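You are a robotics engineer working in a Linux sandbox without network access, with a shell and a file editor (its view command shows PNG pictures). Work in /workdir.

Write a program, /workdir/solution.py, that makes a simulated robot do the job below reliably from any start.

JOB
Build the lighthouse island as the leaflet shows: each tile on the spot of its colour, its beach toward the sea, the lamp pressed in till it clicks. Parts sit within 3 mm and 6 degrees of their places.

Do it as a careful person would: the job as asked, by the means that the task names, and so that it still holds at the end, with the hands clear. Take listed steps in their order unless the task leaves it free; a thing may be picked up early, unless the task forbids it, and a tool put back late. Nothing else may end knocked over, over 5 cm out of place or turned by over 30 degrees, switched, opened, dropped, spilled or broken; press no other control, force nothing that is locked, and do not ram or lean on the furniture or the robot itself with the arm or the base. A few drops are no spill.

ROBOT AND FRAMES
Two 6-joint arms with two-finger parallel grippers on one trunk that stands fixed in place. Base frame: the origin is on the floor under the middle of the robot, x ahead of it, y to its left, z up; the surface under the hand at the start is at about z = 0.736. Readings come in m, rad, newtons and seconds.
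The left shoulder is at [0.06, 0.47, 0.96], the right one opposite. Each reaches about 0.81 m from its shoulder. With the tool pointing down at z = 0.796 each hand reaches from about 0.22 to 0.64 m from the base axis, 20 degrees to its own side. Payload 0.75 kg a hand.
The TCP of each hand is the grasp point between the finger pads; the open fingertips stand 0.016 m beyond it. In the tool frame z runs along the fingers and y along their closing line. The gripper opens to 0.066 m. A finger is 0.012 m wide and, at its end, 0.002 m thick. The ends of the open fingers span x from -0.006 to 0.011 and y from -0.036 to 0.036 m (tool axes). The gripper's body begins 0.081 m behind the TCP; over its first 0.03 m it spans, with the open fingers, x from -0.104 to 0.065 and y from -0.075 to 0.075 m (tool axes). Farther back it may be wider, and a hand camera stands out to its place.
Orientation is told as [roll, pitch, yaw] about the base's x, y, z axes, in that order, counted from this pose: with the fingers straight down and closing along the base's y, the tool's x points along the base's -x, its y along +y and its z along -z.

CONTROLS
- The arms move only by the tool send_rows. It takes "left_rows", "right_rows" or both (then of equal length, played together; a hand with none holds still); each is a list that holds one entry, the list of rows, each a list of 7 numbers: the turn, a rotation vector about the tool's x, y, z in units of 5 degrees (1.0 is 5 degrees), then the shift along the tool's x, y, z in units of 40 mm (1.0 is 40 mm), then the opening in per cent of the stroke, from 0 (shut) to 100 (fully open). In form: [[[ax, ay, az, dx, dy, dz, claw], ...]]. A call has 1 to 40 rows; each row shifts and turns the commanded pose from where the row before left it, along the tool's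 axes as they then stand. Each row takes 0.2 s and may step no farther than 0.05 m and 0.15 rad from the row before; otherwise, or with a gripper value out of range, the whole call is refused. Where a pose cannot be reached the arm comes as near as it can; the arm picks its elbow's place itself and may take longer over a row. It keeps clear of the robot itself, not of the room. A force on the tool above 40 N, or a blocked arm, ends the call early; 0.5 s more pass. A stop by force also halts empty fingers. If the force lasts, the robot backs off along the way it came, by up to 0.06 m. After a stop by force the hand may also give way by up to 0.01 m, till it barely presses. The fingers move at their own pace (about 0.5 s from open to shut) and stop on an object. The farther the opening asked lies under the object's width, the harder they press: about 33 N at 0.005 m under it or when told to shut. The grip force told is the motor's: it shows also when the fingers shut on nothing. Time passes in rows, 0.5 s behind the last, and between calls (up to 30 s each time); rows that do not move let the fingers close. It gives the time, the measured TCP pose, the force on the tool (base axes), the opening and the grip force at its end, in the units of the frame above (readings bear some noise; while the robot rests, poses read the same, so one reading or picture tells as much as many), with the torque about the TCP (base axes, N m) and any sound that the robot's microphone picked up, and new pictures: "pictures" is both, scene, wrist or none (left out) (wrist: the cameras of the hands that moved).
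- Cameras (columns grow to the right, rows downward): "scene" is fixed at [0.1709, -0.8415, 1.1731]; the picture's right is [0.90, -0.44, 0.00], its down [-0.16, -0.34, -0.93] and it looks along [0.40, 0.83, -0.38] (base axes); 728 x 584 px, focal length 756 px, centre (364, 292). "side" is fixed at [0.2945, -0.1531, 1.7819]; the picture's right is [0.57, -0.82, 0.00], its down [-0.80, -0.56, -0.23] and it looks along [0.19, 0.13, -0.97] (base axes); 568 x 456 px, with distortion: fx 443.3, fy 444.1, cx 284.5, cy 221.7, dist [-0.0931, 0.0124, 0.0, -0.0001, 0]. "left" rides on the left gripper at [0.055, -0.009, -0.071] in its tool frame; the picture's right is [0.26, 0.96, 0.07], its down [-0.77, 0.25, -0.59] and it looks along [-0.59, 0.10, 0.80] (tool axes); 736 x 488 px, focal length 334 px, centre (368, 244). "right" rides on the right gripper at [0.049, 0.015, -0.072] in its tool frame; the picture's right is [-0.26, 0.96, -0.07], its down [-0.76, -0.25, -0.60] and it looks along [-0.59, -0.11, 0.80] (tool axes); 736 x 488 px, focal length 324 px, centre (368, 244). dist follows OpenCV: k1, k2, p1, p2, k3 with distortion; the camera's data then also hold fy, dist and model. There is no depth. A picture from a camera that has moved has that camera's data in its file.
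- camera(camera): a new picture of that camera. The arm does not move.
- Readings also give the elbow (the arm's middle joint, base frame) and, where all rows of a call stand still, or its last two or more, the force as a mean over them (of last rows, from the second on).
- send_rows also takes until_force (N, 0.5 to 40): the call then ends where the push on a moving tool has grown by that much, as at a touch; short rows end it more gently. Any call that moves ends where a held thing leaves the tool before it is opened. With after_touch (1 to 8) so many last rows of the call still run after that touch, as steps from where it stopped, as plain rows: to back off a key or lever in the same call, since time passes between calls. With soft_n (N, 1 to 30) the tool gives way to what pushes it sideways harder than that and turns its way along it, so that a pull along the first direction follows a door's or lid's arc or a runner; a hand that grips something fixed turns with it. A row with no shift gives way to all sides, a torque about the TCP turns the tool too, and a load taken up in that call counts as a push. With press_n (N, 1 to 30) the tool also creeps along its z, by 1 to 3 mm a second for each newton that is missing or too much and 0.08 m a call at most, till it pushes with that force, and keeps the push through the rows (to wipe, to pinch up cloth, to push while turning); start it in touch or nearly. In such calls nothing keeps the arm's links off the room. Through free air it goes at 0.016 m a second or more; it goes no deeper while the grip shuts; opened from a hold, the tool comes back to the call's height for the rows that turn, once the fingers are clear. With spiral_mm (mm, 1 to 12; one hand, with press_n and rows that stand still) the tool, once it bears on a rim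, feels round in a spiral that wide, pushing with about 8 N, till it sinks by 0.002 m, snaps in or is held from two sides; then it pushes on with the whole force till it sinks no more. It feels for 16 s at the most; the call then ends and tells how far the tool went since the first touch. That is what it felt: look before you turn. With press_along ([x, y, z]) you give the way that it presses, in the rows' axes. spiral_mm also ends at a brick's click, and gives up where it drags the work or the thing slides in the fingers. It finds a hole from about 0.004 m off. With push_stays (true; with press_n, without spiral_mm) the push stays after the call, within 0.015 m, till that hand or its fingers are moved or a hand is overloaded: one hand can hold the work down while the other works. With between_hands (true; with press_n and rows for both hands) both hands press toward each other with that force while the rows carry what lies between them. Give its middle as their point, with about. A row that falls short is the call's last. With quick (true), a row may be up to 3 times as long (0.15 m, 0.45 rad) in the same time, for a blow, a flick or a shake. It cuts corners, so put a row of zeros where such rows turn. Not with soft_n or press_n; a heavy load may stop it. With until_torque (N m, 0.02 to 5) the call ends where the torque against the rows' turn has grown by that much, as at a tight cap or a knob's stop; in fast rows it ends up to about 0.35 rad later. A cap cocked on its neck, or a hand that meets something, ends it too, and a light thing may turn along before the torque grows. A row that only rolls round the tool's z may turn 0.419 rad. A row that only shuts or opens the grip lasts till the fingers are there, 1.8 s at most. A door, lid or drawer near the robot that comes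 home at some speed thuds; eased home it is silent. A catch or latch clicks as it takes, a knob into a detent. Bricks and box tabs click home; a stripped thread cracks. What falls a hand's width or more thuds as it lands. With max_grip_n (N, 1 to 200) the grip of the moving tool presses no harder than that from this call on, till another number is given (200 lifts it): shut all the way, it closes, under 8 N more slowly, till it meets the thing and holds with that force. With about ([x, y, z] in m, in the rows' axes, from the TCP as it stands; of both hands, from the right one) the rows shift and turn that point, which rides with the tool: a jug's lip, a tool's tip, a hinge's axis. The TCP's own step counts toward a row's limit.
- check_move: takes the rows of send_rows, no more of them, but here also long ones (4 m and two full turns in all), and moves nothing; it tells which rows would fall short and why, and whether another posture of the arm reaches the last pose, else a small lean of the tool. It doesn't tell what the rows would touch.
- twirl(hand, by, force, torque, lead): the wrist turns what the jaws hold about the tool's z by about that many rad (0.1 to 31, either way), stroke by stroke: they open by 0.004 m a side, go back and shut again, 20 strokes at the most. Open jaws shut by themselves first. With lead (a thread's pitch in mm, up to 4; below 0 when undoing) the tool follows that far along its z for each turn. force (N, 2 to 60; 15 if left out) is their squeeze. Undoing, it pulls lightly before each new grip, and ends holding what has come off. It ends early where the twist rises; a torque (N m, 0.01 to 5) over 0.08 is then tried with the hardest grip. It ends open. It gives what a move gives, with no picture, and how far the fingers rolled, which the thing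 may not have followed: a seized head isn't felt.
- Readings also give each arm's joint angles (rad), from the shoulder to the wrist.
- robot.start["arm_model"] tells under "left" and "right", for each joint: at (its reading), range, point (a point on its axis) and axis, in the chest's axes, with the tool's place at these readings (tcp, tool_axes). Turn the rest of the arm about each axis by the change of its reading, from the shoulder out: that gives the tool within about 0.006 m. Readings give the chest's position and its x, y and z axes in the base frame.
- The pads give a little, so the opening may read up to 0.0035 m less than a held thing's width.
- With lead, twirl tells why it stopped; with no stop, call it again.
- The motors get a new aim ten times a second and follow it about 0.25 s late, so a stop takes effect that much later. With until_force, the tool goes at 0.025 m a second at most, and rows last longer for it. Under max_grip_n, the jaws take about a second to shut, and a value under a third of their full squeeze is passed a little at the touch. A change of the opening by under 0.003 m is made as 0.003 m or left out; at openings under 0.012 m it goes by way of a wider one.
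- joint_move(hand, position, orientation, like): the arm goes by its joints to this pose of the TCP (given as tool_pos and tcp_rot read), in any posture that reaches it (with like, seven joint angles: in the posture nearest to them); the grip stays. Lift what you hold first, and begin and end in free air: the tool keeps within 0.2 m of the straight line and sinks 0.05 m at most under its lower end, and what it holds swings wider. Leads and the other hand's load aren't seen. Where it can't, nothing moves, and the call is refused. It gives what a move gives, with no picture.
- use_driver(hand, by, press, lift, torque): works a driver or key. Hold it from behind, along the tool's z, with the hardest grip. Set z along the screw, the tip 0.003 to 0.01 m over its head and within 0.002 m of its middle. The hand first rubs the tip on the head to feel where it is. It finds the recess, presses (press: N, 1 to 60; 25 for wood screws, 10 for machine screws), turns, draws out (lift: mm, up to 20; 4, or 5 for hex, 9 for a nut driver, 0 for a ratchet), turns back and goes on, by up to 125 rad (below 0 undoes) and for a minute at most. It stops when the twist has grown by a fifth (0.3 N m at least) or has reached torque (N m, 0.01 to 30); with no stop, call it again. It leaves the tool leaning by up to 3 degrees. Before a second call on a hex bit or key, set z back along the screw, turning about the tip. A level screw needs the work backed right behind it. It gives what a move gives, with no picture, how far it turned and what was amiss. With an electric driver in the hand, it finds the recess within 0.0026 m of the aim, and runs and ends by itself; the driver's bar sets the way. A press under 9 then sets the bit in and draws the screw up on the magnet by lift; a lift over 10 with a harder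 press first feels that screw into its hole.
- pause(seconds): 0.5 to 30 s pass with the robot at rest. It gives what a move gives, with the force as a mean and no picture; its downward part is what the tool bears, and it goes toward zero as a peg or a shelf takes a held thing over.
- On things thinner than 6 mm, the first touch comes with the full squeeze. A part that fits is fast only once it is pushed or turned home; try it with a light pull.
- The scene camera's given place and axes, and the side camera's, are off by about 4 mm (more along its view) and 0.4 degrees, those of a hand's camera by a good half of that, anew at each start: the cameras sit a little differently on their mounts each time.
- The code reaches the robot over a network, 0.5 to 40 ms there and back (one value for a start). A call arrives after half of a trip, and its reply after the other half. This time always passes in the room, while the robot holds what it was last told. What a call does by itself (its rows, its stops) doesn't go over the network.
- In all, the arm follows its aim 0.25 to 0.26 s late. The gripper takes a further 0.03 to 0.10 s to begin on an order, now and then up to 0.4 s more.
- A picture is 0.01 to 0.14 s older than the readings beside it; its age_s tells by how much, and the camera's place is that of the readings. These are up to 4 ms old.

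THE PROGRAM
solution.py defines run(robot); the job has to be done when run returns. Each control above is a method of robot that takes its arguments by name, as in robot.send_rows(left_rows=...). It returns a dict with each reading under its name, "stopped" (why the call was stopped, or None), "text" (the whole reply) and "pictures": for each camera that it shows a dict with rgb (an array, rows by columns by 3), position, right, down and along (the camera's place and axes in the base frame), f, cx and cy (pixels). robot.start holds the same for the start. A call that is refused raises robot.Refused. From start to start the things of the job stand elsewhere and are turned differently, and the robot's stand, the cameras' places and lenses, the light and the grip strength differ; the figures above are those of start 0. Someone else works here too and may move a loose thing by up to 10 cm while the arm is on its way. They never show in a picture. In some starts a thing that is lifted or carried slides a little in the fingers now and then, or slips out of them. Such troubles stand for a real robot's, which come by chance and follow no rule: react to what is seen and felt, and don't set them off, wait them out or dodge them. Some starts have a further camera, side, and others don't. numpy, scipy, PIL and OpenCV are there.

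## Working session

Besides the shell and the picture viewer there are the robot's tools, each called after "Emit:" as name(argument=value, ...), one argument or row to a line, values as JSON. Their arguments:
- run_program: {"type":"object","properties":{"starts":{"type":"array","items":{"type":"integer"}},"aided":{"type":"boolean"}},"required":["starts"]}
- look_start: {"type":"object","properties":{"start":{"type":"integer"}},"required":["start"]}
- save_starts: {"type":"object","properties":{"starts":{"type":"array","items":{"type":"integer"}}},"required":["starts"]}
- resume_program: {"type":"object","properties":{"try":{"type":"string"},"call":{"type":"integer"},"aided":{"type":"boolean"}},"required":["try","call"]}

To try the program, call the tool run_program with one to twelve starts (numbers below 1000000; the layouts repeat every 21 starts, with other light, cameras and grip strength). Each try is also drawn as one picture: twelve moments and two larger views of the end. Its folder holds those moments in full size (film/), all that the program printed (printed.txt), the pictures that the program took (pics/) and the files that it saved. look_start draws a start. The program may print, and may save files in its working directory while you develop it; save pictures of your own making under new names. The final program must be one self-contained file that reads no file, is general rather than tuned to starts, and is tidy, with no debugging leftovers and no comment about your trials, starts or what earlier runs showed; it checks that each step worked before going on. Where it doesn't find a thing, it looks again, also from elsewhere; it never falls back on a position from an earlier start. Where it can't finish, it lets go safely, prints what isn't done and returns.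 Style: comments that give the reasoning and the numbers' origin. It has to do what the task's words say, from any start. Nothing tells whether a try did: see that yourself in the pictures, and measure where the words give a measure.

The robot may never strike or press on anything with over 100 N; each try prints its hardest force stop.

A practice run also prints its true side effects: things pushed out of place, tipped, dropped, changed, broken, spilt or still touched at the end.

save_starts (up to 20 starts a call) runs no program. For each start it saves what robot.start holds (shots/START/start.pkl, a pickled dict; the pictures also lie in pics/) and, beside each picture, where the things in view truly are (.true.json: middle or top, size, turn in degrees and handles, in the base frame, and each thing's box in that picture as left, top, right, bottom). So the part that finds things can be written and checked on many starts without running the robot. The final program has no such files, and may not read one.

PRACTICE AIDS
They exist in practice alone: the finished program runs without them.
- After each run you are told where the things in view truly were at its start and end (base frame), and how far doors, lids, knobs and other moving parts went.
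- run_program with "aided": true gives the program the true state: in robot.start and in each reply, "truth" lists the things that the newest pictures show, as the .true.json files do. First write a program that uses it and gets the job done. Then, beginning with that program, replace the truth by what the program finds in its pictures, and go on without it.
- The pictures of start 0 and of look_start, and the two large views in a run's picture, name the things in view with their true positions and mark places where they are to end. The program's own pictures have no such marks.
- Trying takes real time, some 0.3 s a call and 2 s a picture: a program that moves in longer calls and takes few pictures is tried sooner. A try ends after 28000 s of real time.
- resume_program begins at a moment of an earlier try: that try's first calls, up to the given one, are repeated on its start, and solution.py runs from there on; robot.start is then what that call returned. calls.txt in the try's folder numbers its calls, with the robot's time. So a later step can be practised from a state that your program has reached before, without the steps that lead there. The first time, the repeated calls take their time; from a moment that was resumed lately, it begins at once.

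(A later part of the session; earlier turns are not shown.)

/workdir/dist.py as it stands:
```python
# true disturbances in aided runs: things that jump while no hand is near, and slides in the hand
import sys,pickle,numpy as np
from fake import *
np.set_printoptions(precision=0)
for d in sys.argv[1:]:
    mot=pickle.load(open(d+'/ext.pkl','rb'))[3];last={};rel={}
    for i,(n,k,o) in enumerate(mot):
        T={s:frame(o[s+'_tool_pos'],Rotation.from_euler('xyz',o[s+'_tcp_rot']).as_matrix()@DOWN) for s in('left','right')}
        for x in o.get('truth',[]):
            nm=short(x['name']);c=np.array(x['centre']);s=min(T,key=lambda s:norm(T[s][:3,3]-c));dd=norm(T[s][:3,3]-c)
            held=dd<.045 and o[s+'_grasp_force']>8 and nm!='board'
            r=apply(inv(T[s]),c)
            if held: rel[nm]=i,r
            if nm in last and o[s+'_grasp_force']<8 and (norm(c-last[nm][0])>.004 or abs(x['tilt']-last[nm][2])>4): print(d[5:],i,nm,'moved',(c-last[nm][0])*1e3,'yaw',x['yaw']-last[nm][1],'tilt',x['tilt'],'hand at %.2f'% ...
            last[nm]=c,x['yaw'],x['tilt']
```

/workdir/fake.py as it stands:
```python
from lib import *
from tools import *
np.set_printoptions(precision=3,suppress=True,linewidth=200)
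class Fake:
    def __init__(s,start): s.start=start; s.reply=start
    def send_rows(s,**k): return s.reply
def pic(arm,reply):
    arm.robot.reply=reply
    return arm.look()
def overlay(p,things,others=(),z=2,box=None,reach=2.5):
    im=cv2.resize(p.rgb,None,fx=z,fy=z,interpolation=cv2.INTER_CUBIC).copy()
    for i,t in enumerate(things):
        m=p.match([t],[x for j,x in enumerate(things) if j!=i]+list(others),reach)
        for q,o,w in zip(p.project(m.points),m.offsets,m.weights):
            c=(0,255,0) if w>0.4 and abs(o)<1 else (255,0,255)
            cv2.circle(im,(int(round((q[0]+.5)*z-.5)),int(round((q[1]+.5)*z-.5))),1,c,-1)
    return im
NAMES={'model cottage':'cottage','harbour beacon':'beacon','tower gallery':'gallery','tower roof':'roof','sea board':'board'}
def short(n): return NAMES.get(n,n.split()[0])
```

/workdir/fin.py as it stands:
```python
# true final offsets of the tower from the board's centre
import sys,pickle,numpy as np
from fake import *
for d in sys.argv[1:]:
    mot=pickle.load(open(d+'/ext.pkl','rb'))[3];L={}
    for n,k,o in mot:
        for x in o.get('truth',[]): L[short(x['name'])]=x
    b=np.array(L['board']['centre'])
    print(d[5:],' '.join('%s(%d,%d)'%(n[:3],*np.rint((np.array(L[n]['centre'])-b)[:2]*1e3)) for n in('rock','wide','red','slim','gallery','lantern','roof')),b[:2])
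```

View /workdir/runs/019_start21/film.png

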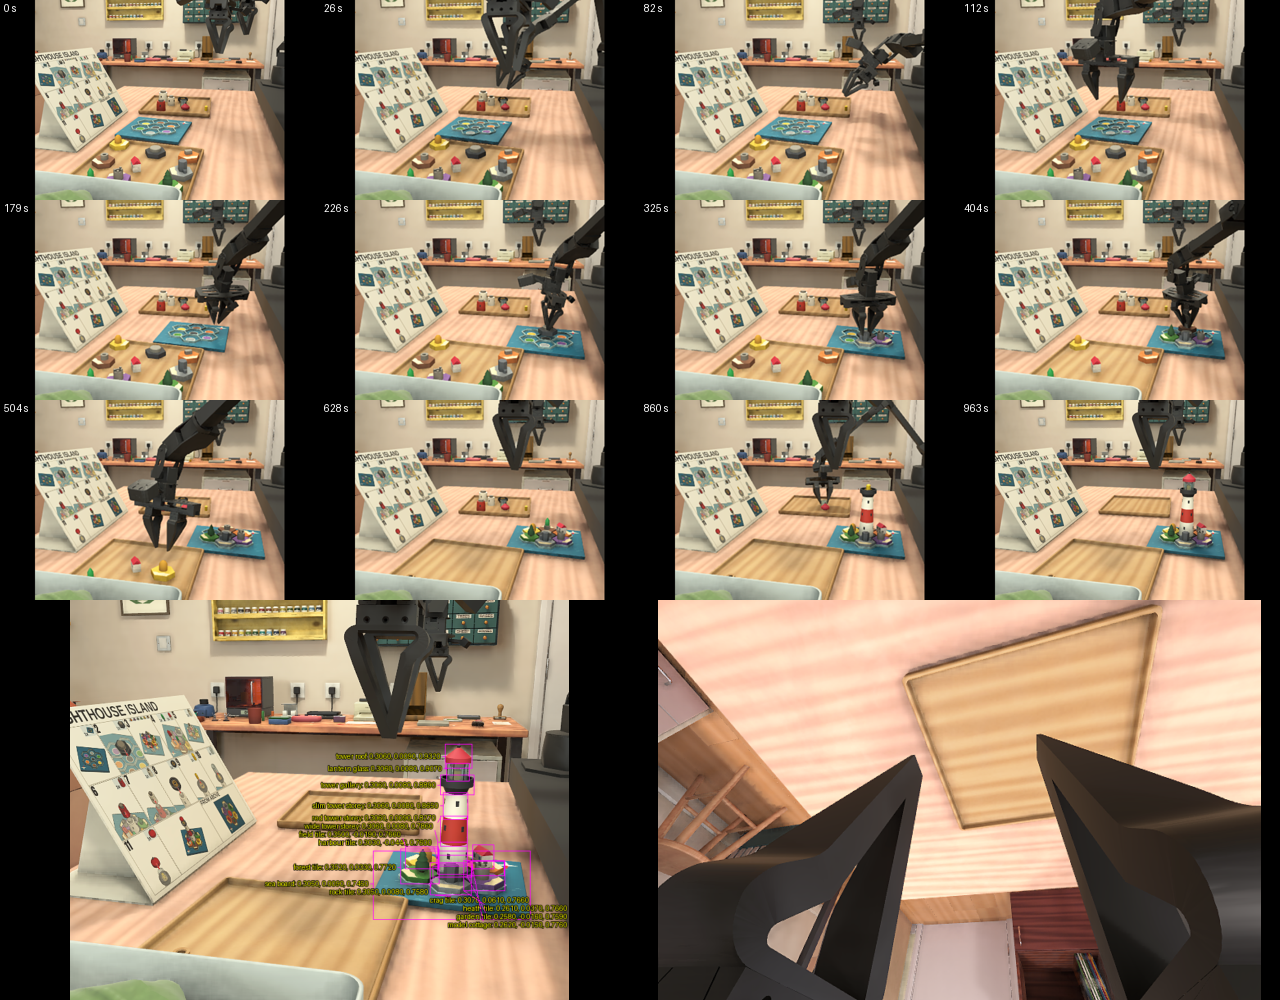

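Emit:
run_program(
  starts=[35,36,37,38,40,43,45,47,48,49,53,60],
  aided=true,
)

```text
start 35: the program ran to its end; ended at 1112 s after 531 calls; force stops 0; side effects: none; picture: runs/020_start35/film.png
truly, at the start (base frame, m): sea board middle [0.47, -0.122, 0.752], turned -86.0 degrees; rock tile middle [0.429, 0.268, 0.76], turned 135.0 degrees; harbour tile middle [0.44, 0.107, 0.762], turned -33.0 degrees; field tile middle [0.497, 0.309, 0.768], turned -81.0 degrees; forest tile middle [0.511, 0.103, 0.774], turned 111.0 degrees; crag tile middle [0.601, 0.105, 0.768], turned -7.0 degrees; heath tile middle [0.574, 0.221, 0.768], turned 122.0 degrees; garden tile middle [0.406, 0.198, 0.761], turned 47.0 degrees; model cottage middle [0.491, 0.203, 0.764], turned 15.0 degrees; harbour beacon middle [0.603, 0.273, 0.768], turned 77.0 degrees; wide tower storey middle [0.539, -0.49, 0.775], turned -15.0 degrees; red tower storey middle [0.555, -0.402, 0.774], turned 139.0 degrees; slim tower storey middle [0.438, -0.357, 0.772], turned 91.0 degrees; tower gallery middle [0.458, -0.502, 0.759], turned -60.0 degrees; lantern glass middle [0.445, -0.436, 0.764], turned -119.0 degrees; tower roof middle [0.505, -0.298, 0.765], turned -23.0 degrees
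truly, at the end (base frame, m): sea board middle [0.308, -0.078, 0.752], turned -87.0 degrees; rock tile middle [0.308, -0.078, 0.767], turned 33.0 degrees; harbour tile middle [0.251, -0.081, 0.769], turned -87.0 degrees; field tile middle [0.283, -0.129, 0.775], turned -27.0 degrees; forest tile middle [0.339, -0.127, 0.781], turned 33.0 degrees; crag tile middle [0.365, -0.076, 0.775], turned 93.0 degrees; heath tile middle [0.334, -0.028, 0.775], turned 153.0 degrees; garden tile middle [0.277, -0.03, 0.768], turned -147.0 degrees; model cottage middle [0.28, -0.033, 0.786], turned -147.0 degrees; harbour beacon middle [0.255, -0.08, 0.79], turned -8.0 degrees; wide tower storey middle [0.308, -0.078, 0.797], turned -146.0 degrees; red tower storey middle [0.308, -0.078, 0.841], turned -22.0 degrees; slim tower storey middle [0.308, -0.078, 0.882], turned 106.0 degrees; tower gallery middle [0.308, -0.078, 0.908], turned 153.0 degrees; lantern glass middle [0.308, -0.079, 0.928], turned -28.0 degrees; tower roof middle [0.309, -0.079, 0.955], turned 58.0 degrees
 531 1112 The island is built.

start 36: the program ran to its end; ended at 1016 s after 502 calls; force stops 0; side effects: none; picture: runs/020_start36/film.png
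truly, at the start (base frame, m): sea board middle [0.485, -0.024, 0.742], turned -7.0 degrees; rock tile middle [0.495, 0.271, 0.749], turned 170.0 degrees; harbour tile middle [0.514, 0.358, 0.751], turned 88.0 degrees; field tile middle [0.551, 0.167, 0.757], turned -178.0 degrees; forest tile middle [0.583, 0.369, 0.764], turned 22.0 degrees; crag tile middle [0.452, 0.204, 0.758], turned 146.0 degrees; heath tile middle [0.678, 0.25, 0.757], turned -99.0 degrees; garden tile middle [0.625, 0.15, 0.75], turned -13.0 degrees; model cottage middle [0.573, 0.293, 0.754], turned 82.0 degrees; harbour beacon middle [0.698, 0.343, 0.758], turned 80.0 degrees; wide tower storey middle [0.559, -0.255, 0.765], turned -131.0 degrees; red tower storey middle [0.529, -0.437, 0.764], turned 35.0 degrees; slim tower storey middle [0.484, -0.222, 0.761], turned -19.0 degrees; tower gallery middle [0.436, -0.378, 0.749], turned 26.0 degrees; lantern glass middle [0.435, -0.304, 0.753], turned -151.0 degrees; tower roof middle [0.539, -0.342, 0.755], turned 152.0 degrees
truly, at the end (base frame, m): sea board middle [0.314, 0.034, 0.742], turned -5.0 degrees; rock tile middle [0.314, 0.034, 0.757], turned 115.0 degrees; harbour tile middle [0.309, -0.023, 0.758], turned -5.0 degrees; field tile middle [0.361, 0.0, 0.765], turned 55.0 degrees; forest tile middle [0.366, 0.059, 0.771], turned 115.0 degrees; crag tile middle [0.319, 0.092, 0.765], turned 175.0 degrees; heath tile middle [0.267, 0.067, 0.765], turned -125.0 degrees; garden tile middle [0.261, 0.009, 0.757], turned -66.0 degrees; model cottage middle [0.265, 0.011, 0.776], turned 114.0 degrees; harbour beacon middle [0.309, -0.019, 0.78], turned -61.0 degrees; wide tower storey middle [0.314, 0.034, 0.787], turned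 -53.0 degrees; red tower storey middle [0.314, 0.034, 0.833], turned 133.0 degrees; slim tower storey middle [0.314, 0.034, 0.874], turned 53.0 degrees; tower gallery middle [0.314, 0.033, 0.901], turned 139.0 degrees; lantern glass middle [0.314, 0.034, 0.921], turned -67.0 degrees; tower roof middle [0.314, 0.034, 0.949], turned -84.0 degrees
 502 1016 The island is built.

start 37: the program ran to its end; ended at 1038 s after 484 calls; force stops 0; side effects: none; picture: runs/020_start37/film.png
truly, at the start (base frame, m): sea board middle [0.557, -0.089, 0.757], turned -82.0 degrees; rock tile middle [0.489, 0.309, 0.764], turned -141.0 degrees; harbour tile middle [0.41, 0.162, 0.766], turned 135.0 degrees; field tile middle [0.587, 0.116, 0.772], turned 68.0 degrees; forest tile middle [0.417, 0.252, 0.778], turned 34.0 degrees; crag tile middle [0.567, 0.212, 0.772], turned 159.0 degrees; heath tile middle [0.469, 0.122, 0.772], turned 14.0 degrees; garden tile middle [0.411, 0.33, 0.765], turned 136.0 degrees; model cottage middle [0.498, 0.199, 0.768], turned -122.0 degrees; harbour beacon middle [0.614, 0.293, 0.772], turned 106.0 degrees; wide tower storey middle [0.632, -0.316, 0.779], turned 95.0 degrees; red tower storey middle [0.539, -0.302, 0.778], turned 143.0 degrees; slim tower storey middle [0.668, -0.393, 0.776], turned 65.0 degrees; tower gallery middle [0.604, -0.477, 0.764], turned 11.0 degrees; lantern glass middle [0.558, -0.391, 0.768], turned -29.0 degrees; tower roof middle [0.65, -0.444, 0.769], turned 66.0 degrees
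truly, at the end (base frame, m): sea board middle [0.303, -0.037, 0.757], turned -84.0 degrees; rock tile middle [0.304, -0.037, 0.771], turned 96.0 degrees; harbour tile middle [0.249, -0.044, 0.773], turned -84.0 degrees; field tile middle [0.282, -0.088, 0.779], turned -24.0 degrees; forest tile middle [0.336, -0.082, 0.785], turned 36.0 degrees; crag tile middle [0.358, -0.032, 0.779], turned 96.0 degrees; heath tile middle [0.326, 0.013, 0.779], turned 156.0 degrees; garden tile middle [0.27, 0.007, 0.772], turned -144.0 degrees; model cottage middle [0.273, 0.003, 0.789], turned 36.0 degrees; harbour beacon middle [0.253, -0.044, 0.793], turned -16.0 degrees; wide tower storey middle [0.304, -0.037, 0.8], turned -178.0 degrees; red tower storey middle [0.304, -0.037, 0.843], turned -172.0 degrees; slim tower storey middle [0.303, -0.037, 0.882], turned 31.0 degrees; tower gallery middle [0.303, -0.038, 0.908], turned 170.0 degrees; lantern glass middle [0.303, -0.037, 0.927], turned 157.0 degrees; tower roof middle [0.303, -0.037, 0.953], turned 144.0 degrees
 484 1038 The island is built.

start 38: the program ran to its end; ended at 960 s after 481 calls; force stops 0; side effects: none; picture: runs/020_start38/film.png
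truly, at the start (base frame, m): sea board middle [0.506, -0.024, 0.757], turned -92.0 degrees; rock tile middle [0.398, 0.338, 0.764], turned -56.0 degrees; harbour tile middle [0.429, 0.168, 0.766], turned -69.0 degrees; field tile middle [0.597, 0.278, 0.772], turned 106.0 degrees; forest tile middle [0.629, 0.203, 0.778], turned 21.0 degrees; crag tile middle [0.483, 0.339, 0.773], turned -78.0 degrees; heath tile middle [0.509, 0.201, 0.772], turned 126.0 degrees; garden tile middle [0.418, 0.241, 0.765], turned 83.0 degrees; model cottage middle [0.532, 0.253, 0.769], turned -24.0 degrees; harbour beacon middle [0.556, 0.384, 0.773], turned -14.0 degrees; wide tower storey middle [0.57, -0.254, 0.78], turned 76.0 degrees; red tower storey middle [0.562, -0.385, 0.778], turned -23.0 degrees; slim tower storey middle [0.544, -0.307, 0.776], turned 95.0 degrees; tower gallery middle [0.448, -0.398, 0.764], turned -83.0 degrees; lantern glass middle [0.478, -0.287, 0.768], turned -41.0 degrees; tower roof middle [0.467, -0.22, 0.77], turned -50.0 degrees
truly, at the end (base frame, m): sea board middle [0.289, 0.029, 0.757], turned -90.0 degrees; rock tile middle [0.289, 0.029, 0.771], turned 90.0 degrees; harbour tile middle [0.233, 0.03, 0.773], turned -90.0 degrees; field tile middle [0.261, -0.019, 0.779], turned -30.0 degrees; forest tile middle [0.316, -0.019, 0.785], turned 30.0 degrees; crag tile middle [0.344, 0.029, 0.779], turned 90.0 degrees; heath tile middle [0.316, 0.077, 0.779], turned 150.0 degrees; garden tile middle [0.261, 0.078, 0.772], turned -150.0 degrees; model cottage middle [0.263, 0.074, 0.789], turned 30.0 degrees; harbour beacon middle [0.237, 0.03, 0.793], turned -84.0 degrees; wide tower storey middle [0.289, 0.029, 0.8], turned 123.0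 degrees; red tower storey middle [0.289, 0.029, 0.844], turned 56.0 degrees; slim tower storey middle [0.289, 0.029, 0.883], turned 176.0 degrees; tower gallery middle [0.289, 0.029, 0.909], turned 26.0 degrees; lantern glass middle [0.29, 0.029, 0.928], turned 51.0 degrees; tower roof middle [0.29, 0.029, 0.954], turned 92.0 degrees
 481  960 The island is built.

start 40: the program ran to its end; ended at 878 s after 424 calls; force stops 0; side effects: none; picture: runs/020_start40/film.png
truly, at the start (base frame, m): sea board middle [0.497, -0.001, 0.757], turned -96.0 degrees; rock tile middle [0.41, 0.199, 0.765], turned -59.0 degrees; harbour tile middle [0.586, 0.319, 0.767], turned 3.0 degrees; field tile middle [0.503, 0.213, 0.773], turned 114.0 degrees; forest tile middle [0.58, 0.229, 0.78], turned -73.0 degrees; crag tile middle [0.521, 0.39, 0.774], turned 23.0 degrees; heath tile middle [0.417, 0.394, 0.773], turned 87.0 degrees; garden tile middle [0.407, 0.289, 0.766], turned -124.0 degrees; model cottage middle [0.506, 0.313, 0.769], turned -65.0 degrees; harbour beacon middle [0.579, 0.409, 0.774], turned -72.0 degrees; wide tower storey middle [0.58, -0.413, 0.781], turned 43.0 degrees; red tower storey middle [0.589, -0.302, 0.779], turned 0.0 degrees; slim tower storey middle [0.502, -0.25, 0.777], turned -24.0 degrees; tower gallery middle [0.496, -0.4, 0.765], turned -40.0 degrees; lantern glass middle [0.491, -0.298, 0.769], turned 144.0 degrees; tower roof middle [0.559, -0.23, 0.771], turned 166.0 degrees
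truly, at the end (base frame, m): sea board middle [0.317, 0.034, 0.757], turned -94.0 degrees; rock tile middle [0.317, 0.034, 0.772], turned -94.0 degrees; harbour tile middle [0.258, 0.039, 0.774], turned -94.0 degrees; field tile middle [0.284, -0.015, 0.78], turned -34.0 degrees; forest tile middle [0.342, -0.019, 0.787], turned 26.0 degrees; crag tile middle [0.376, 0.029, 0.781], turned 85.0 degrees; heath tile middle [0.35, 0.083, 0.78], turned 146.0 degrees; garden tile middle [0.291, 0.087, 0.773], turned -154.0 degrees; model cottage middle [0.293, 0.084, 0.792], turned -154.0 degrees; harbour beacon middle [0.262, 0.039, 0.796], turned -122.0 degrees; wide tower storey middle [0.317, 0.034, 0.803], turned -140.0 degrees; red tower storey middle [0.317, 0.035, 0.849], turned 147.0 degrees; slim tower storey middle [0.318, 0.035, 0.891], turned -18.0 degrees; tower gallery middle [0.318, 0.035, 0.918], turned 94.0 degrees; lantern glass middle [0.318, 0.035, 0.939], turned 126.0 degrees; tower roof middle [0.318, 0.034, 0.966], turned 101.0 degrees
 424  878 The island is built.

start 43: the program ran to its end; ended at 910 s after 441 calls; force stops 0; side effects: none; picture: runs/020_start43/film.png
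truly, at the start (base frame, m): sea board middle [0.586, -0.032, 0.748], turned 83.0 degrees; rock tile middle [0.639, 0.178, 0.756], turned -18.0 degrees; harbour tile middle [0.633, 0.28, 0.757], turned -160.0 degrees; field tile middle [0.46, 0.269, 0.763], turned -52.0 degrees; forest tile middle [0.537, 0.18, 0.77], turned -76.0 degrees; crag tile middle [0.515, 0.378, 0.764], turned -122.0 degrees; heath tile middle [0.432, 0.192, 0.763], turned 113.0 degrees; garden tile middle [0.424, 0.365, 0.756], turned 166.0 degrees; model cottage middle [0.517, 0.287, 0.76], turned -37.0 degrees; harbour beacon middle [0.63, 0.356, 0.764], turned 136.0 degrees; wide tower storey middle [0.632, -0.425, 0.771], turned -120.0 degrees; red tower storey middle [0.498, -0.274, 0.77], turned 81.0 degrees; slim tower storey middle [0.639, -0.325, 0.768], turned -58.0 degrees; tower gallery middle [0.552, -0.422, 0.756], turned -140.0 degrees; lantern glass middle [0.541, -0.331, 0.76], turned 159.0 degrees; tower roof middle [0.603, -0.258, 0.762], turned -130.0 degrees
truly, at the end (base frame, m): sea board middle [0.312, 0.026, 0.748], turned 81.0 degrees; rock tile middle [0.312, 0.026, 0.763], turned 21.0 degrees; harbour tile middle [0.368, 0.018, 0.764], turned 81.0 degrees; field tile middle [0.347, 0.07, 0.771], turned 142.0 degrees; forest tile middle [0.292, 0.079, 0.777], turned -158.0 degrees; crag tile middle [0.256, 0.034, 0.771], turned -99.0 degrees; heath tile middle [0.277, -0.018, 0.771], turned -38.0 degrees; garden tile middle [0.332, -0.026, 0.763], turned 21.0 degrees; model cottage middle [0.331, -0.022, 0.781], turned 21.0 degrees; harbour beacon middle [0.363, 0.018, 0.785], turned 115.0 degrees; wide tower storey middle [0.312, 0.026, 0.792], turned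 42.0 degrees; red tower storey middle [0.313, 0.026, 0.836], turned 80.0 degrees; slim tower storey middle [0.313, 0.027, 0.876], turned -10.0 degrees; tower gallery middle [0.312, 0.026, 0.902], turned -35.0 degrees; lantern glass middle [0.312, 0.026, 0.922], turned 111.0 degrees; tower roof middle [0.312, 0.025, 0.949], turned -56.0 degrees
 441  910 The island is built.

start 45: the program ran to its end; ended at 998 s after 516 calls; force stops 0; side effects: none; picture: runs/020_start45/film.png
truly, at the start (base frame, m): sea board middle [0.55, -0.002, 0.74], turned -173.0 degrees; rock tile middle [0.546, 0.254, 0.747], turned 69.0 degrees; harbour tile middle [0.631, 0.222, 0.749], turned 32.0 degrees; field tile middle [0.488, 0.217, 0.755], turned -51.0 degrees; forest tile middle [0.522, 0.416, 0.761], turned 96.0 degrees; crag tile middle [0.635, 0.339, 0.755], turned -125.0 degrees; heath tile middle [0.443, 0.337, 0.755], turned 100.0 degrees; garden tile middle [0.437, 0.408, 0.748], turned 42.0 degrees; model cottage middle [0.563, 0.31, 0.752], turned 3.0 degrees; harbour beacon middle [0.629, 0.388, 0.755], turned 42.0 degrees; wide tower storey middle [0.679, -0.175, 0.762], turned 27.0 degrees; red tower storey middle [0.552, -0.175, 0.761], turned 125.0 degrees; slim tower storey middle [0.683, -0.28, 0.759], turned 111.0 degrees; tower gallery middle [0.58, -0.392, 0.747], turned 75.0 degrees; lantern glass middle [0.548, -0.288, 0.751], turned 39.0 degrees; tower roof middle [0.682, -0.352, 0.753], turned 64.0 degrees
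truly, at the end (base frame, m): sea board middle [0.331, 0.023, 0.74], turned -171.0 degrees; rock tile middle [0.332, 0.024, 0.754], turned 9.0 degrees; harbour tile middle [0.322, 0.077, 0.756], turned -171.0 degrees; field tile middle [0.28, 0.043, 0.762], turned -111.0 degrees; forest tile middle [0.288, -0.011, 0.768], turned -51.0 degrees; crag tile middle [0.34, -0.031, 0.762], turned 9.0 degrees; heath tile middle [0.383, 0.003, 0.762], turned 69.0 degrees; garden tile middle [0.374, 0.058, 0.755], turned 129.0 degrees; model cottage middle [0.371, 0.056, 0.772], turned -50.0 degrees; harbour beacon middle [0.323, 0.074, 0.776], turned 83.0 degrees; wide tower storey middle [0.332, 0.023, 0.783], turned 18.0 degrees; red tower storey middle [0.332, 0.023, 0.826], turned 156.0 degrees; slim tower storey middle [0.333, 0.024, 0.865], turned -170.0 degrees; tower gallery middle [0.333, 0.024, 0.89], turned -134.0 degrees; lantern glass middle [0.333, 0.024, 0.91], turned 33.0 degrees; tower roof middle [0.333, 0.023, 0.936], turned 103.0 degrees
 516  998 The island is built.

start 47: the program ran to its end; ended at 940 s after 476 calls; force stops 0; side effects: none; picture: runs/020_start47/film.png
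truly, at the start (base frame, m): sea board middle [0.557, -0.021, 0.743], turned -86.0 degrees; rock tile middle [0.626, 0.198, 0.75], turned -114.0 degrees; harbour tile middle [0.443, 0.235, 0.752], turned 133.0 degrees; field tile middle [0.414, 0.32, 0.758], turned -37.0 degrees; forest tile middle [0.482, 0.368, 0.764], turned -117.0 degrees; crag tile middle [0.531, 0.191, 0.758], turned 77.0 degrees; heath tile middle [0.61, 0.285, 0.758], turned -117.0 degrees; garden tile middle [0.445, 0.167, 0.751], turned -107.0 degrees; model cottage middle [0.524, 0.257, 0.754], turned 110.0 degrees; harbour beacon middle [0.568, 0.347, 0.758], turned 160.0 degrees; wide tower storey middle [0.676, -0.39, 0.766], turned -105.0 degrees; red tower storey middle [0.624, -0.24, 0.764], turned 0.0 degrees; slim tower storey middle [0.619, -0.323, 0.762], turned -120.0 degrees; tower gallery middle [0.584, -0.418, 0.75], turned -86.0 degrees; lantern glass middle [0.536, -0.326, 0.754], turned 60.0 degrees; tower roof middle [0.527, -0.252, 0.756], turned 5.0 degrees
truly, at the end (base frame, m): sea board middle [0.291, 0.017, 0.743], turned -85.0 degrees; rock tile middle [0.291, 0.018, 0.757], turned -84.0 degrees; harbour tile middle [0.236, 0.012, 0.759], turned -84.0 degrees; field tile middle [0.268, -0.033, 0.765], turned -24.0 degrees; forest tile middle [0.323, -0.029, 0.771], turned 35.0 degrees; crag tile middle [0.347, 0.022, 0.765], turned 96.0 degrees; heath tile middle [0.314, 0.068, 0.765], turned 155.0 degrees; garden tile middle [0.259, 0.063, 0.758], turned -145.0 degrees; model cottage middle [0.261, 0.059, 0.775], turned -146.0 degrees; harbour beacon middle [0.24, 0.013, 0.779], turned 114.0 degrees; wide tower storey middle [0.292, 0.018, 0.786],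 turned 10.0 degrees; red tower storey middle [0.292, 0.018, 0.83], turned 85.0 degrees; slim tower storey middle [0.291, 0.018, 0.87], turned -66.0 degrees; tower gallery middle [0.291, 0.018, 0.895], turned 70.0 degrees; lantern glass middle [0.291, 0.018, 0.915], turned -24.0 degrees; tower roof middle [0.291, 0.018, 0.941], turned 0.0 degrees
 476  940 The island is built.

start 48: the program ran to its end; ended at 964 s after 491 calls; force stops 0; side effects: none; picture: runs/020_start48/film.png
truly, at the start (base frame, m): sea board middle [0.554, 0.004, 0.751], turned -3.0 degrees; rock tile middle [0.475, 0.363, 0.758], turned 150.0 degrees; harbour tile middle [0.451, 0.262, 0.76], turned -104.0 degrees; field tile middle [0.565, 0.363, 0.766], turned 47.0 degrees; forest tile middle [0.627, 0.194, 0.772], turned 170.0 degrees; crag tile middle [0.617, 0.284, 0.766], turned -13.0 degrees; heath tile middle [0.458, 0.192, 0.766], turned 179.0 degrees; garden tile middle [0.553, 0.208, 0.759], turned -32.0 degrees; model cottage middle [0.541, 0.262, 0.762], turned 102.0 degrees; harbour beacon middle [0.628, 0.341, 0.766], turned -85.0 degrees; wide tower storey middle [0.62, -0.419, 0.774], turned -147.0 degrees; red tower storey middle [0.582, -0.257, 0.772], turned 175.0 degrees; slim tower storey middle [0.592, -0.35, 0.77], turned 153.0 degrees; tower gallery middle [0.547, -0.434, 0.758], turned 115.0 degrees; lantern glass middle [0.515, -0.323, 0.763], turned -129.0 degrees; tower roof middle [0.483, -0.269, 0.764], turned -144.0 degrees
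truly, at the end (base frame, m): sea board middle [0.302, 0.034, 0.751], turned -2.0 degrees; rock tile middle [0.302, 0.035, 0.765], turned -62.0 degrees; harbour tile middle [0.301, -0.021, 0.767], turned -2.0 degrees; field tile middle [0.349, 0.005, 0.772], turned 58.0 degrees; forest tile middle [0.351, 0.06, 0.779], turned 118.0 degrees; crag tile middle [0.304, 0.09, 0.773], turned 178.0 degrees; heath tile middle [0.255, 0.063, 0.772], turned -122.0 degrees; garden tile middle [0.254, 0.008, 0.766], turned -61.0 degrees; model cottage middle [0.257, 0.01, 0.783], turned 118.0 degrees; harbour beacon middle [0.301, -0.017, 0.787], turned -97.0 degrees; wide tower storey middle [0.302, 0.035, 0.794], turned -66.0 degrees; red tower storey middle [0.302, 0.035, 0.837], turned -140.0 degrees; slim tower storey middle [0.303, 0.034, 0.876], turned -132.0 degrees; tower gallery middle [0.303, 0.035, 0.901], turned -128.0 degrees; lantern glass middle [0.303, 0.035, 0.92], turned -1.0 degrees; tower roof middle [0.302, 0.035, 0.946], turned -15.0 degrees
 491  964 The island is built.

start 49: the program ran to its end; ended at 941 s after 445 calls; force stops 0; side effects: none; picture: runs/020_start49/film.png
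truly, at the start (base frame, m): sea board middle [0.505, -0.048, 0.749], turned -91.0 degrees; rock tile middle [0.387, 0.324, 0.756], turned 95.0 degrees; harbour tile middle [0.572, 0.148, 0.758], turned -51.0 degrees; field tile middle [0.581, 0.266, 0.764], turned -172.0 degrees; forest tile middle [0.475, 0.347, 0.771], turned 13.0 degrees; crag tile middle [0.496, 0.13, 0.765], turned -131.0 degrees; heath tile middle [0.391, 0.143, 0.764], turned 41.0 degrees; garden tile middle [0.41, 0.217, 0.757], turned 32.0 degrees; model cottage middle [0.499, 0.221, 0.761], turned 53.0 degrees; harbour beacon middle [0.574, 0.316, 0.765], turned -54.0 degrees; wide tower storey middle [0.592, -0.456, 0.772], turned -101.0 degrees; red tower storey middle [0.644, -0.31, 0.771], turned -76.0 degrees; slim tower storey middle [0.61, -0.374, 0.769], turned 101.0 degrees; tower gallery middle [0.538, -0.401, 0.756], turned -132.0 degrees; lantern glass middle [0.547, -0.348, 0.761], turned 33.0 degrees; tower roof middle [0.551, -0.29, 0.762], turned 49.0 degrees
truly, at the end (base frame, m): sea board middle [0.304, -0.037, 0.749], turned -89.0 degrees; rock tile middle [0.304, -0.036, 0.763], turned -30.0 degrees; harbour tile middle [0.245, -0.037, 0.765], turned -89.0 degrees; field tile middle [0.275, -0.087, 0.772], turned -29.0 degrees; forest tile middle [0.334, -0.088, 0.778], turned 31.0 degrees; crag tile middle [0.363, -0.036, 0.772], turned 91.0 degrees; heath tile middle [0.333, 0.014, 0.772], turned 151.0 degrees; garden tile middle [0.274, 0.014, 0.764], turned -150.0 degrees; model cottage middle [0.276, 0.011, 0.783], turned 30.0 degrees; harbour beacon middle [0.249, -0.037, 0.787], turned -54.0 degrees; wide tower storey middle [0.304, -0.036, 0.794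], turned 103.0 degrees; red tower storey middle [0.304, -0.036, 0.84], turned 69.0 degrees; slim tower storey middle [0.303, -0.036, 0.882], turned 160.0 degrees; tower gallery middle [0.303, -0.036, 0.909], turned 49.0 degrees; lantern glass middle [0.303, -0.037, 0.929], turned 60.0 degrees; tower roof middle [0.303, -0.037, 0.957], turned 61.0 degrees
 445  941 The island is built.

start 53: the program ran to its end; ended at 959 s after 489 calls; force stops 0; side effects: none; picture: runs/020_start53/film.png
truly, at the start (base frame, m): sea board middle [0.523, -0.05, 0.753], turned -75.0 degrees; rock tile middle [0.438, 0.142, 0.76], turned -70.0 degrees; harbour tile middle [0.558, 0.13, 0.762], turned 56.0 degrees; field tile middle [0.546, 0.308, 0.767], turned 150.0 degrees; forest tile middle [0.448, 0.294, 0.774], turned 116.0 degrees; crag tile middle [0.445, 0.216, 0.768], turned -83.0 degrees; heath tile middle [0.64, 0.139, 0.767], turned -45.0 degrees; garden tile middle [0.612, 0.22, 0.761], turned -111.0 degrees; model cottage middle [0.528, 0.254, 0.764], turned -154.0 degrees; harbour beacon middle [0.617, 0.302, 0.768], turned 31.0 degrees; wide tower storey middle [0.562, -0.227, 0.775], turned 41.0 degrees; red tower storey middle [0.647, -0.369, 0.774], turned 44.0 degrees; slim tower storey middle [0.518, -0.257, 0.772], turned -32.0 degrees; tower gallery middle [0.556, -0.42, 0.76], turned -31.0 degrees; lantern glass middle [0.535, -0.299, 0.764], turned -127.0 degrees; tower roof middle [0.604, -0.317, 0.766], turned 116.0 degrees
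truly, at the end (base frame, m): sea board middle [0.33, -0.04, 0.753], turned -76.0 degrees; rock tile middle [0.33, -0.04, 0.767], turned -16.0 degrees; harbour tile middle [0.278, -0.053, 0.768], turned -76.0 degrees; field tile middle [0.316, -0.092, 0.774], turned -16.0 degrees; forest tile middle [0.368, -0.079, 0.78], turned 44.0 degrees; crag tile middle [0.383, -0.027, 0.775], turned 104.0 degrees; heath tile middle [0.346, 0.012, 0.774], turned 164.0 degrees; garden tile middle [0.293, -0.001, 0.767], turned -136.0 degrees; model cottage middle [0.296, -0.004, 0.784], turned -136.0 degrees; harbour beacon middle [0.282, -0.052, 0.788], turned -65.0 degrees; wide tower storey middle [0.33, -0.039, 0.795], turned 103.0 degrees; red tower storey middle [0.33, -0.04, 0.837], turned -142.0 degrees; slim tower storey middle [0.331, -0.039, 0.876], turned -18.0 degrees; tower gallery middle [0.33, -0.04, 0.901], turned 163.0 degrees; lantern glass middle [0.331, -0.04, 0.92], turned 136.0 degrees; tower roof middle [0.331, -0.04, 0.945], turned 40.0 degrees
 489  959 The island is built.

start 60: the program ran to its end; ended at 969 s after 470 calls; force stops 0; side effects: none; picture: runs/020_start60/film.png
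truly, at the start (base frame, m): sea board middle [0.5, -0.04, 0.751], turned -95.0 degrees; rock tile middle [0.44, 0.35, 0.759], turned 158.0 degrees; harbour tile middle [0.438, 0.149, 0.76], turned -122.0 degrees; field tile middle [0.59, 0.241, 0.767], turned 57.0 degrees; forest tile middle [0.607, 0.153, 0.773], turned -75.0 degrees; crag tile middle [0.413, 0.276, 0.767], turned 160.0 degrees; heath tile middle [0.517, 0.133, 0.767], turned 105.0 degrees; garden tile middle [0.509, 0.323, 0.759], turned -173.0 degrees; model cottage middle [0.502, 0.232, 0.763], turned 101.0 degrees; harbour beacon middle [0.613, 0.308, 0.767], turned 89.0 degrees; wide tower storey middle [0.609, -0.461, 0.774], turned 66.0 degrees; red tower storey middle [0.595, -0.276, 0.773], turned -129.0 degrees; slim tower storey middle [0.578, -0.366, 0.771], turned -121.0 degrees; tower gallery middle [0.536, -0.471, 0.758], turned 27.0 degrees; lantern glass middle [0.517, -0.355, 0.763], turned -130.0 degrees; tower roof middle [0.513, -0.283, 0.764], turned 47.0 degrees
truly, at the end (base frame, m): sea board middle [0.306, -0.006, 0.751], turned -94.0 degrees; rock tile middle [0.306, -0.006, 0.766], turned -34.0 degrees; harbour tile middle [0.249, -0.002, 0.768], turned -94.0 degrees; field tile middle [0.274, -0.054, 0.774], turned -34.0 degrees; forest tile middle [0.331, -0.058, 0.78], turned 26.0 degrees; crag tile middle [0.363, -0.011, 0.774], turned 86.0 degrees; heath tile middle [0.338, 0.041, 0.774], turned 147.0 degrees; garden tile middle [0.28, 0.045, 0.767], turned -155.0 degrees; model cottage middle [0.282, 0.041, 0.784], turned -155.0 degrees; harbour beacon middle [0.253, -0.003, 0.789], turned 95.0 degrees; wide tower storey middle [0.307, -0.007, 0.796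], turned -95.0 degrees; red tower storey middle [0.307, -0.006, 0.84], turned -96.0 degrees; slim tower storey middle [0.307, -0.006, 0.881], turned -51.0 degrees; tower gallery middle [0.307, -0.006, 0.908], turned 121.0 degrees; lantern glass middle [0.306, -0.006, 0.928], turned 37.0 degrees; tower roof middle [0.306, -0.006, 0.955], turned 132.0 degrees
 470  969 The island is built.
```

```bash
cd /workdir && export OMP_NUM_THREADS=1; cp -r src src_v7; python fin.py runs/020_*; python dist.py runs/020_* | head -40; for d in runs/020_*; do echo "$d snap=$(grep -c snap $d/dbg.txt)"; grep -h -E "setback|SEARCH \['[a-z]*'\]|UNSEEN|seat .* False" $d/dbg.txt | cut -c1-110; grep -h '!!' $d/dbg.txt | grep -v -E "snap|held thing" | cut -c1-150; done
```

```text
020_start35 roc(0,0) wid(0,0) red(0,0) sli(0,0) gal(0,0) lan(0,-1) roo(1,-1) [ 0.308 -0.078]
020_start36 roc(0,0) wid(0,0) red(0,0) sli(0,0) gal(0,-1) lan(0,0) roo(0,0) [0.314 0.034]
020_start37 roc(1,0) wid(1,0) red(1,0) sli(0,0) gal(0,-1) lan(0,0) roo(0,0) [ 0.303 -0.037]
020_start38 roc(0,0) wid(0,0) red(0,0) sli(0,0) gal(0,0) lan(1,0) roo(1,0) [0.289 0.029]
020_start40 roc(0,0) wid(0,0) red(0,1) sli(1,1) gal(1,1) lan(1,1) roo(1,0) [0.317 0.034]
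020_start43 roc(0,0) wid(0,0) red(1,0) sli(1,1) gal(0,0) lan(0,0) roo(0,-1) [0.312 0.026]
020_start45 roc(1,1) wid(1,0) red(1,0) sli(2,1) gal(2,1) lan(2,1) roo(2,0) [0.331 0.023]
020_start47 roc(0,1) wid(1,1) red(1,1) sli(0,1) gal(0,1) lan(0,1) roo(0,1) [0.291 0.017]
020_start48 roc(0,1) wid(0,1) red(0,1) sli(1,0) gal(1,1) lan(1,1) roo(0,1) [0.302 0.034]
020_start49 roc(0,1) wid(0,1) red(0,1) sli(-1,1) gal(-1,1) lan(-1,0) roo(-1,0) [ 0.304 -0.037]
020_start53 roc(0,0) wid(0,1) red(0,0) sli(1,1) gal(0,0) lan(1,0) roo(1,0) [ 0.33 -0.04]
020_start60 roc(0,0) wid(1,-1) red(1,0) sli(1,0) gal(1,0) lan(0,0) roo(0,0) [ 0.306 -0.006]
020_start35 50 board moved [-64.  20.   0.] yaw -1.0 tilt 0 hand at 0.07
020_start35 496 lantern moved [-4. -1. -1.] yaw 0.0 tilt 0 hand at 0.02
020_start47 98 rock moved [ 2. -5.  0.] yaw 0.0 tilt 0 hand at 0.02
020_start47 428 gallery moved [-4.  2. -1.] yaw 0.0 tilt 0 hand at 0.06
020_start53 114 garden moved [ 5. -2.  0.] yaw 0.0 tilt 0 hand at 0.02
020_start53 134 garden moved [ 0. -1. -3.] yaw 0.0 tilt 0 hand at 0.03
020_start60 71 harbour moved [-17.  55.   0.] yaw -4.0 tilt 0 hand at 0.16
runs/020_start35 snap=1
  51  171 setback: the board is not where it was
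runs/020_start36 snap=1
runs/020_start37 snap=1
 439  923 setback: the board is not where it was
runs/020_start38 snap=1
runs/020_start40 snap=1
runs/020_start43 snap=1
runs/020_start45 snap=1
runs/020_start47 snap=1
runs/020_start48 snap=1
runs/020_start49 snap=1
runs/020_start53 snap=1
runs/020_start60 snap=1
  96  261     UNSEEN
  96  261   SEARCH ['harbour']
```

```bash
cd /workdir && awk '$1>=425' runs/020_start37/dbg.txt | cut -c1-150 | grep -v sway | head -60; ls runs/020_start37 | grep -E "o04[34]"; for d in runs/019_* runs/020_*; do echo -n "$(basename $d): "; grep -h "see_island board" $d/dbg.txt | sed 's/.* q\([0-9.]*\) .*/\1/' | sort -n | head -4 | tr '\n' ' '; echo; done
```

```text
 425  906     sink 4.1 [-0.7  0.7 -2.4 -0.1  0.3] lead [ -3  -5 -11   2   6  -5] F [0.3 0.6 2.9] w35.6
 428  910     press 4.0 [-0.8 -2.  -7.4  0.1  0.2] lead [-4 -3 -9  6  6 -8] F [-3.8 -0.7  2.6] w35.6
 429  911     press 4.0 [-1.1 -1.7 -7.3  0.1  0.1] lead [-3  1 -7 10  6 -3] F [-4.3 -1.2  8.4] w35.6
 431  913     off_axis [-3.5  1.8  0. ]
 435  918     poise 4 [-0.2 -3.  -0.  -0.   0. ] -> [-0.1 -0.3  0.3  0.5  0.1]
 439  923     see_island board q0.37 n344 [ 0.5  0.3  0.5 -0.1  0.3 -0.2]
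 439  923 setback: the board is not where it was
 454  958     see_island board q0.50 n2830 [0.1 0.5 1.1 0.  0.6 0. ]
 454  958     see_island board q0.30 n1297 [ 1.  -0.8  0.5 -0.1  0.3  0.1]
 454  958     see_island board q0.56 n2408 [ 0.3 -1.1  1.6 -0.2  0.4 -0. ]
 454  958     see_island board q0.46 n1677 [ 0.4  0.2  1.3 -0.1  0.5 -0.1]
 454  958 BEGIN roof
 457  995     see_part roof q0.71 n170 [-0.5  0.3  0.5 -0.  -0.1  0.2]
 459  998     see_part roof q0.62 n223 [-0.1 -0.1 -0.4 -0.  -0.2 -0.2]
 463 1003     poise 4 [ 0.6  0.6  1.8 -0.2  0.2] -> [-0.2 -0.2 -1.2 -0.2  0.2]
 464 1005     shut 36.0
 464 1005   picked cost 0.30 w37.1 tilt25  [-0.1 -0.1  1.1 -0.2 -0.  -0.2]
 467 1011     see_held roof q0.64 n228 [ 0.1  0.2  0.3  0.2 -0.2 -0. ]
 467 1011     see_island board q0.44 n920 [ 0.3 -1.2  3.1 -0.3  0.2  0.2]
 470 1016     poise 2 [0.1 1.  4.5 0.  0.1] -> [ 0.3 -0.5  3.8  0.   0.1]
 471 1017     sink 6.8 [ 0.3 -1.1 -3.6 -0.   0.7] lead [ 0  0 -9  5  1 -3] F [-3.4  0.4  0.7] w36.0
 473 1020     press 4.0 [ 0.7  0.1 -8.2 -0.2  0.4] lead [ -2   4 -13  -3   7   1] F [-5.4  1.1  1.9] w36.0
 474 1021     press 4.0 [ 0.5  0.1 -8.2 -0.3  0.4] lead [-1  6 -5 -3  1  2] F [-0.9 -0.7  5.2] w36.0
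 476 1023     off_axis [-0.6 -1.6  0. ]
 479 1026     poise 3 [ 1.6  0.4 -0.  -0.   0. ] -> [-0.1  0.1  0.3  0.1  0.5]
 483 1032     see_island board q0.62 n368 [ 0.3  1.1  1.9  0.1  0.2 -0.1]
 483 1032     see_part roof q0.67 n182 [ 0.1 -0.3  0.5  0.6  0.2  0.2]
 483 1032   seat roof True [  -0.4   -0.6    0.6   -0.3    0.3 -139.4]
 483 1032 PLACED roof
 484 1038 The island is built.
o0439_board.jpg
019_start21: 0.53 0.54 0.55 0.55 
019_start23: 0.50 0.51 0.53 0.53 
019_start25: 0.07 0.48 0.50 0.50 
019_start29: 0.52 0.52 0.53 0.53 
019_start30: 0.45 0.50 0.54 0.59 
019_start31: 0.51 0.55 0.55 0.58 
019_start33: 0.55 0.56 0.57 0.59 
019_start34: 0.51 0.52 0.53 0.54 
020_start35: 0.11 0.54 0.54 0.56 
020_start36: 0.50 0.53 0.54 0.56 
020_start37: 0.30 0.37 0.44 0.46 
020_start38: 0.53 0.55 0.55 0.57 
020_start40: 0.43 0.46 0.47 0.48 
020_start43: 0.49 0.51 0.53 0.53 
020_start45: 0.50 0.50 0.52 0.53 
020_start47: 0.51 0.52 0.54 0.54 
020_start48: 0.53 0.55 0.57 0.58 
020_start49: 0.52 0.54 0.55 0.56 
020_start53: 0.49 0.54 0.55 0.55 
020_start60: 0.48 0.53 0.54 0.54 
```

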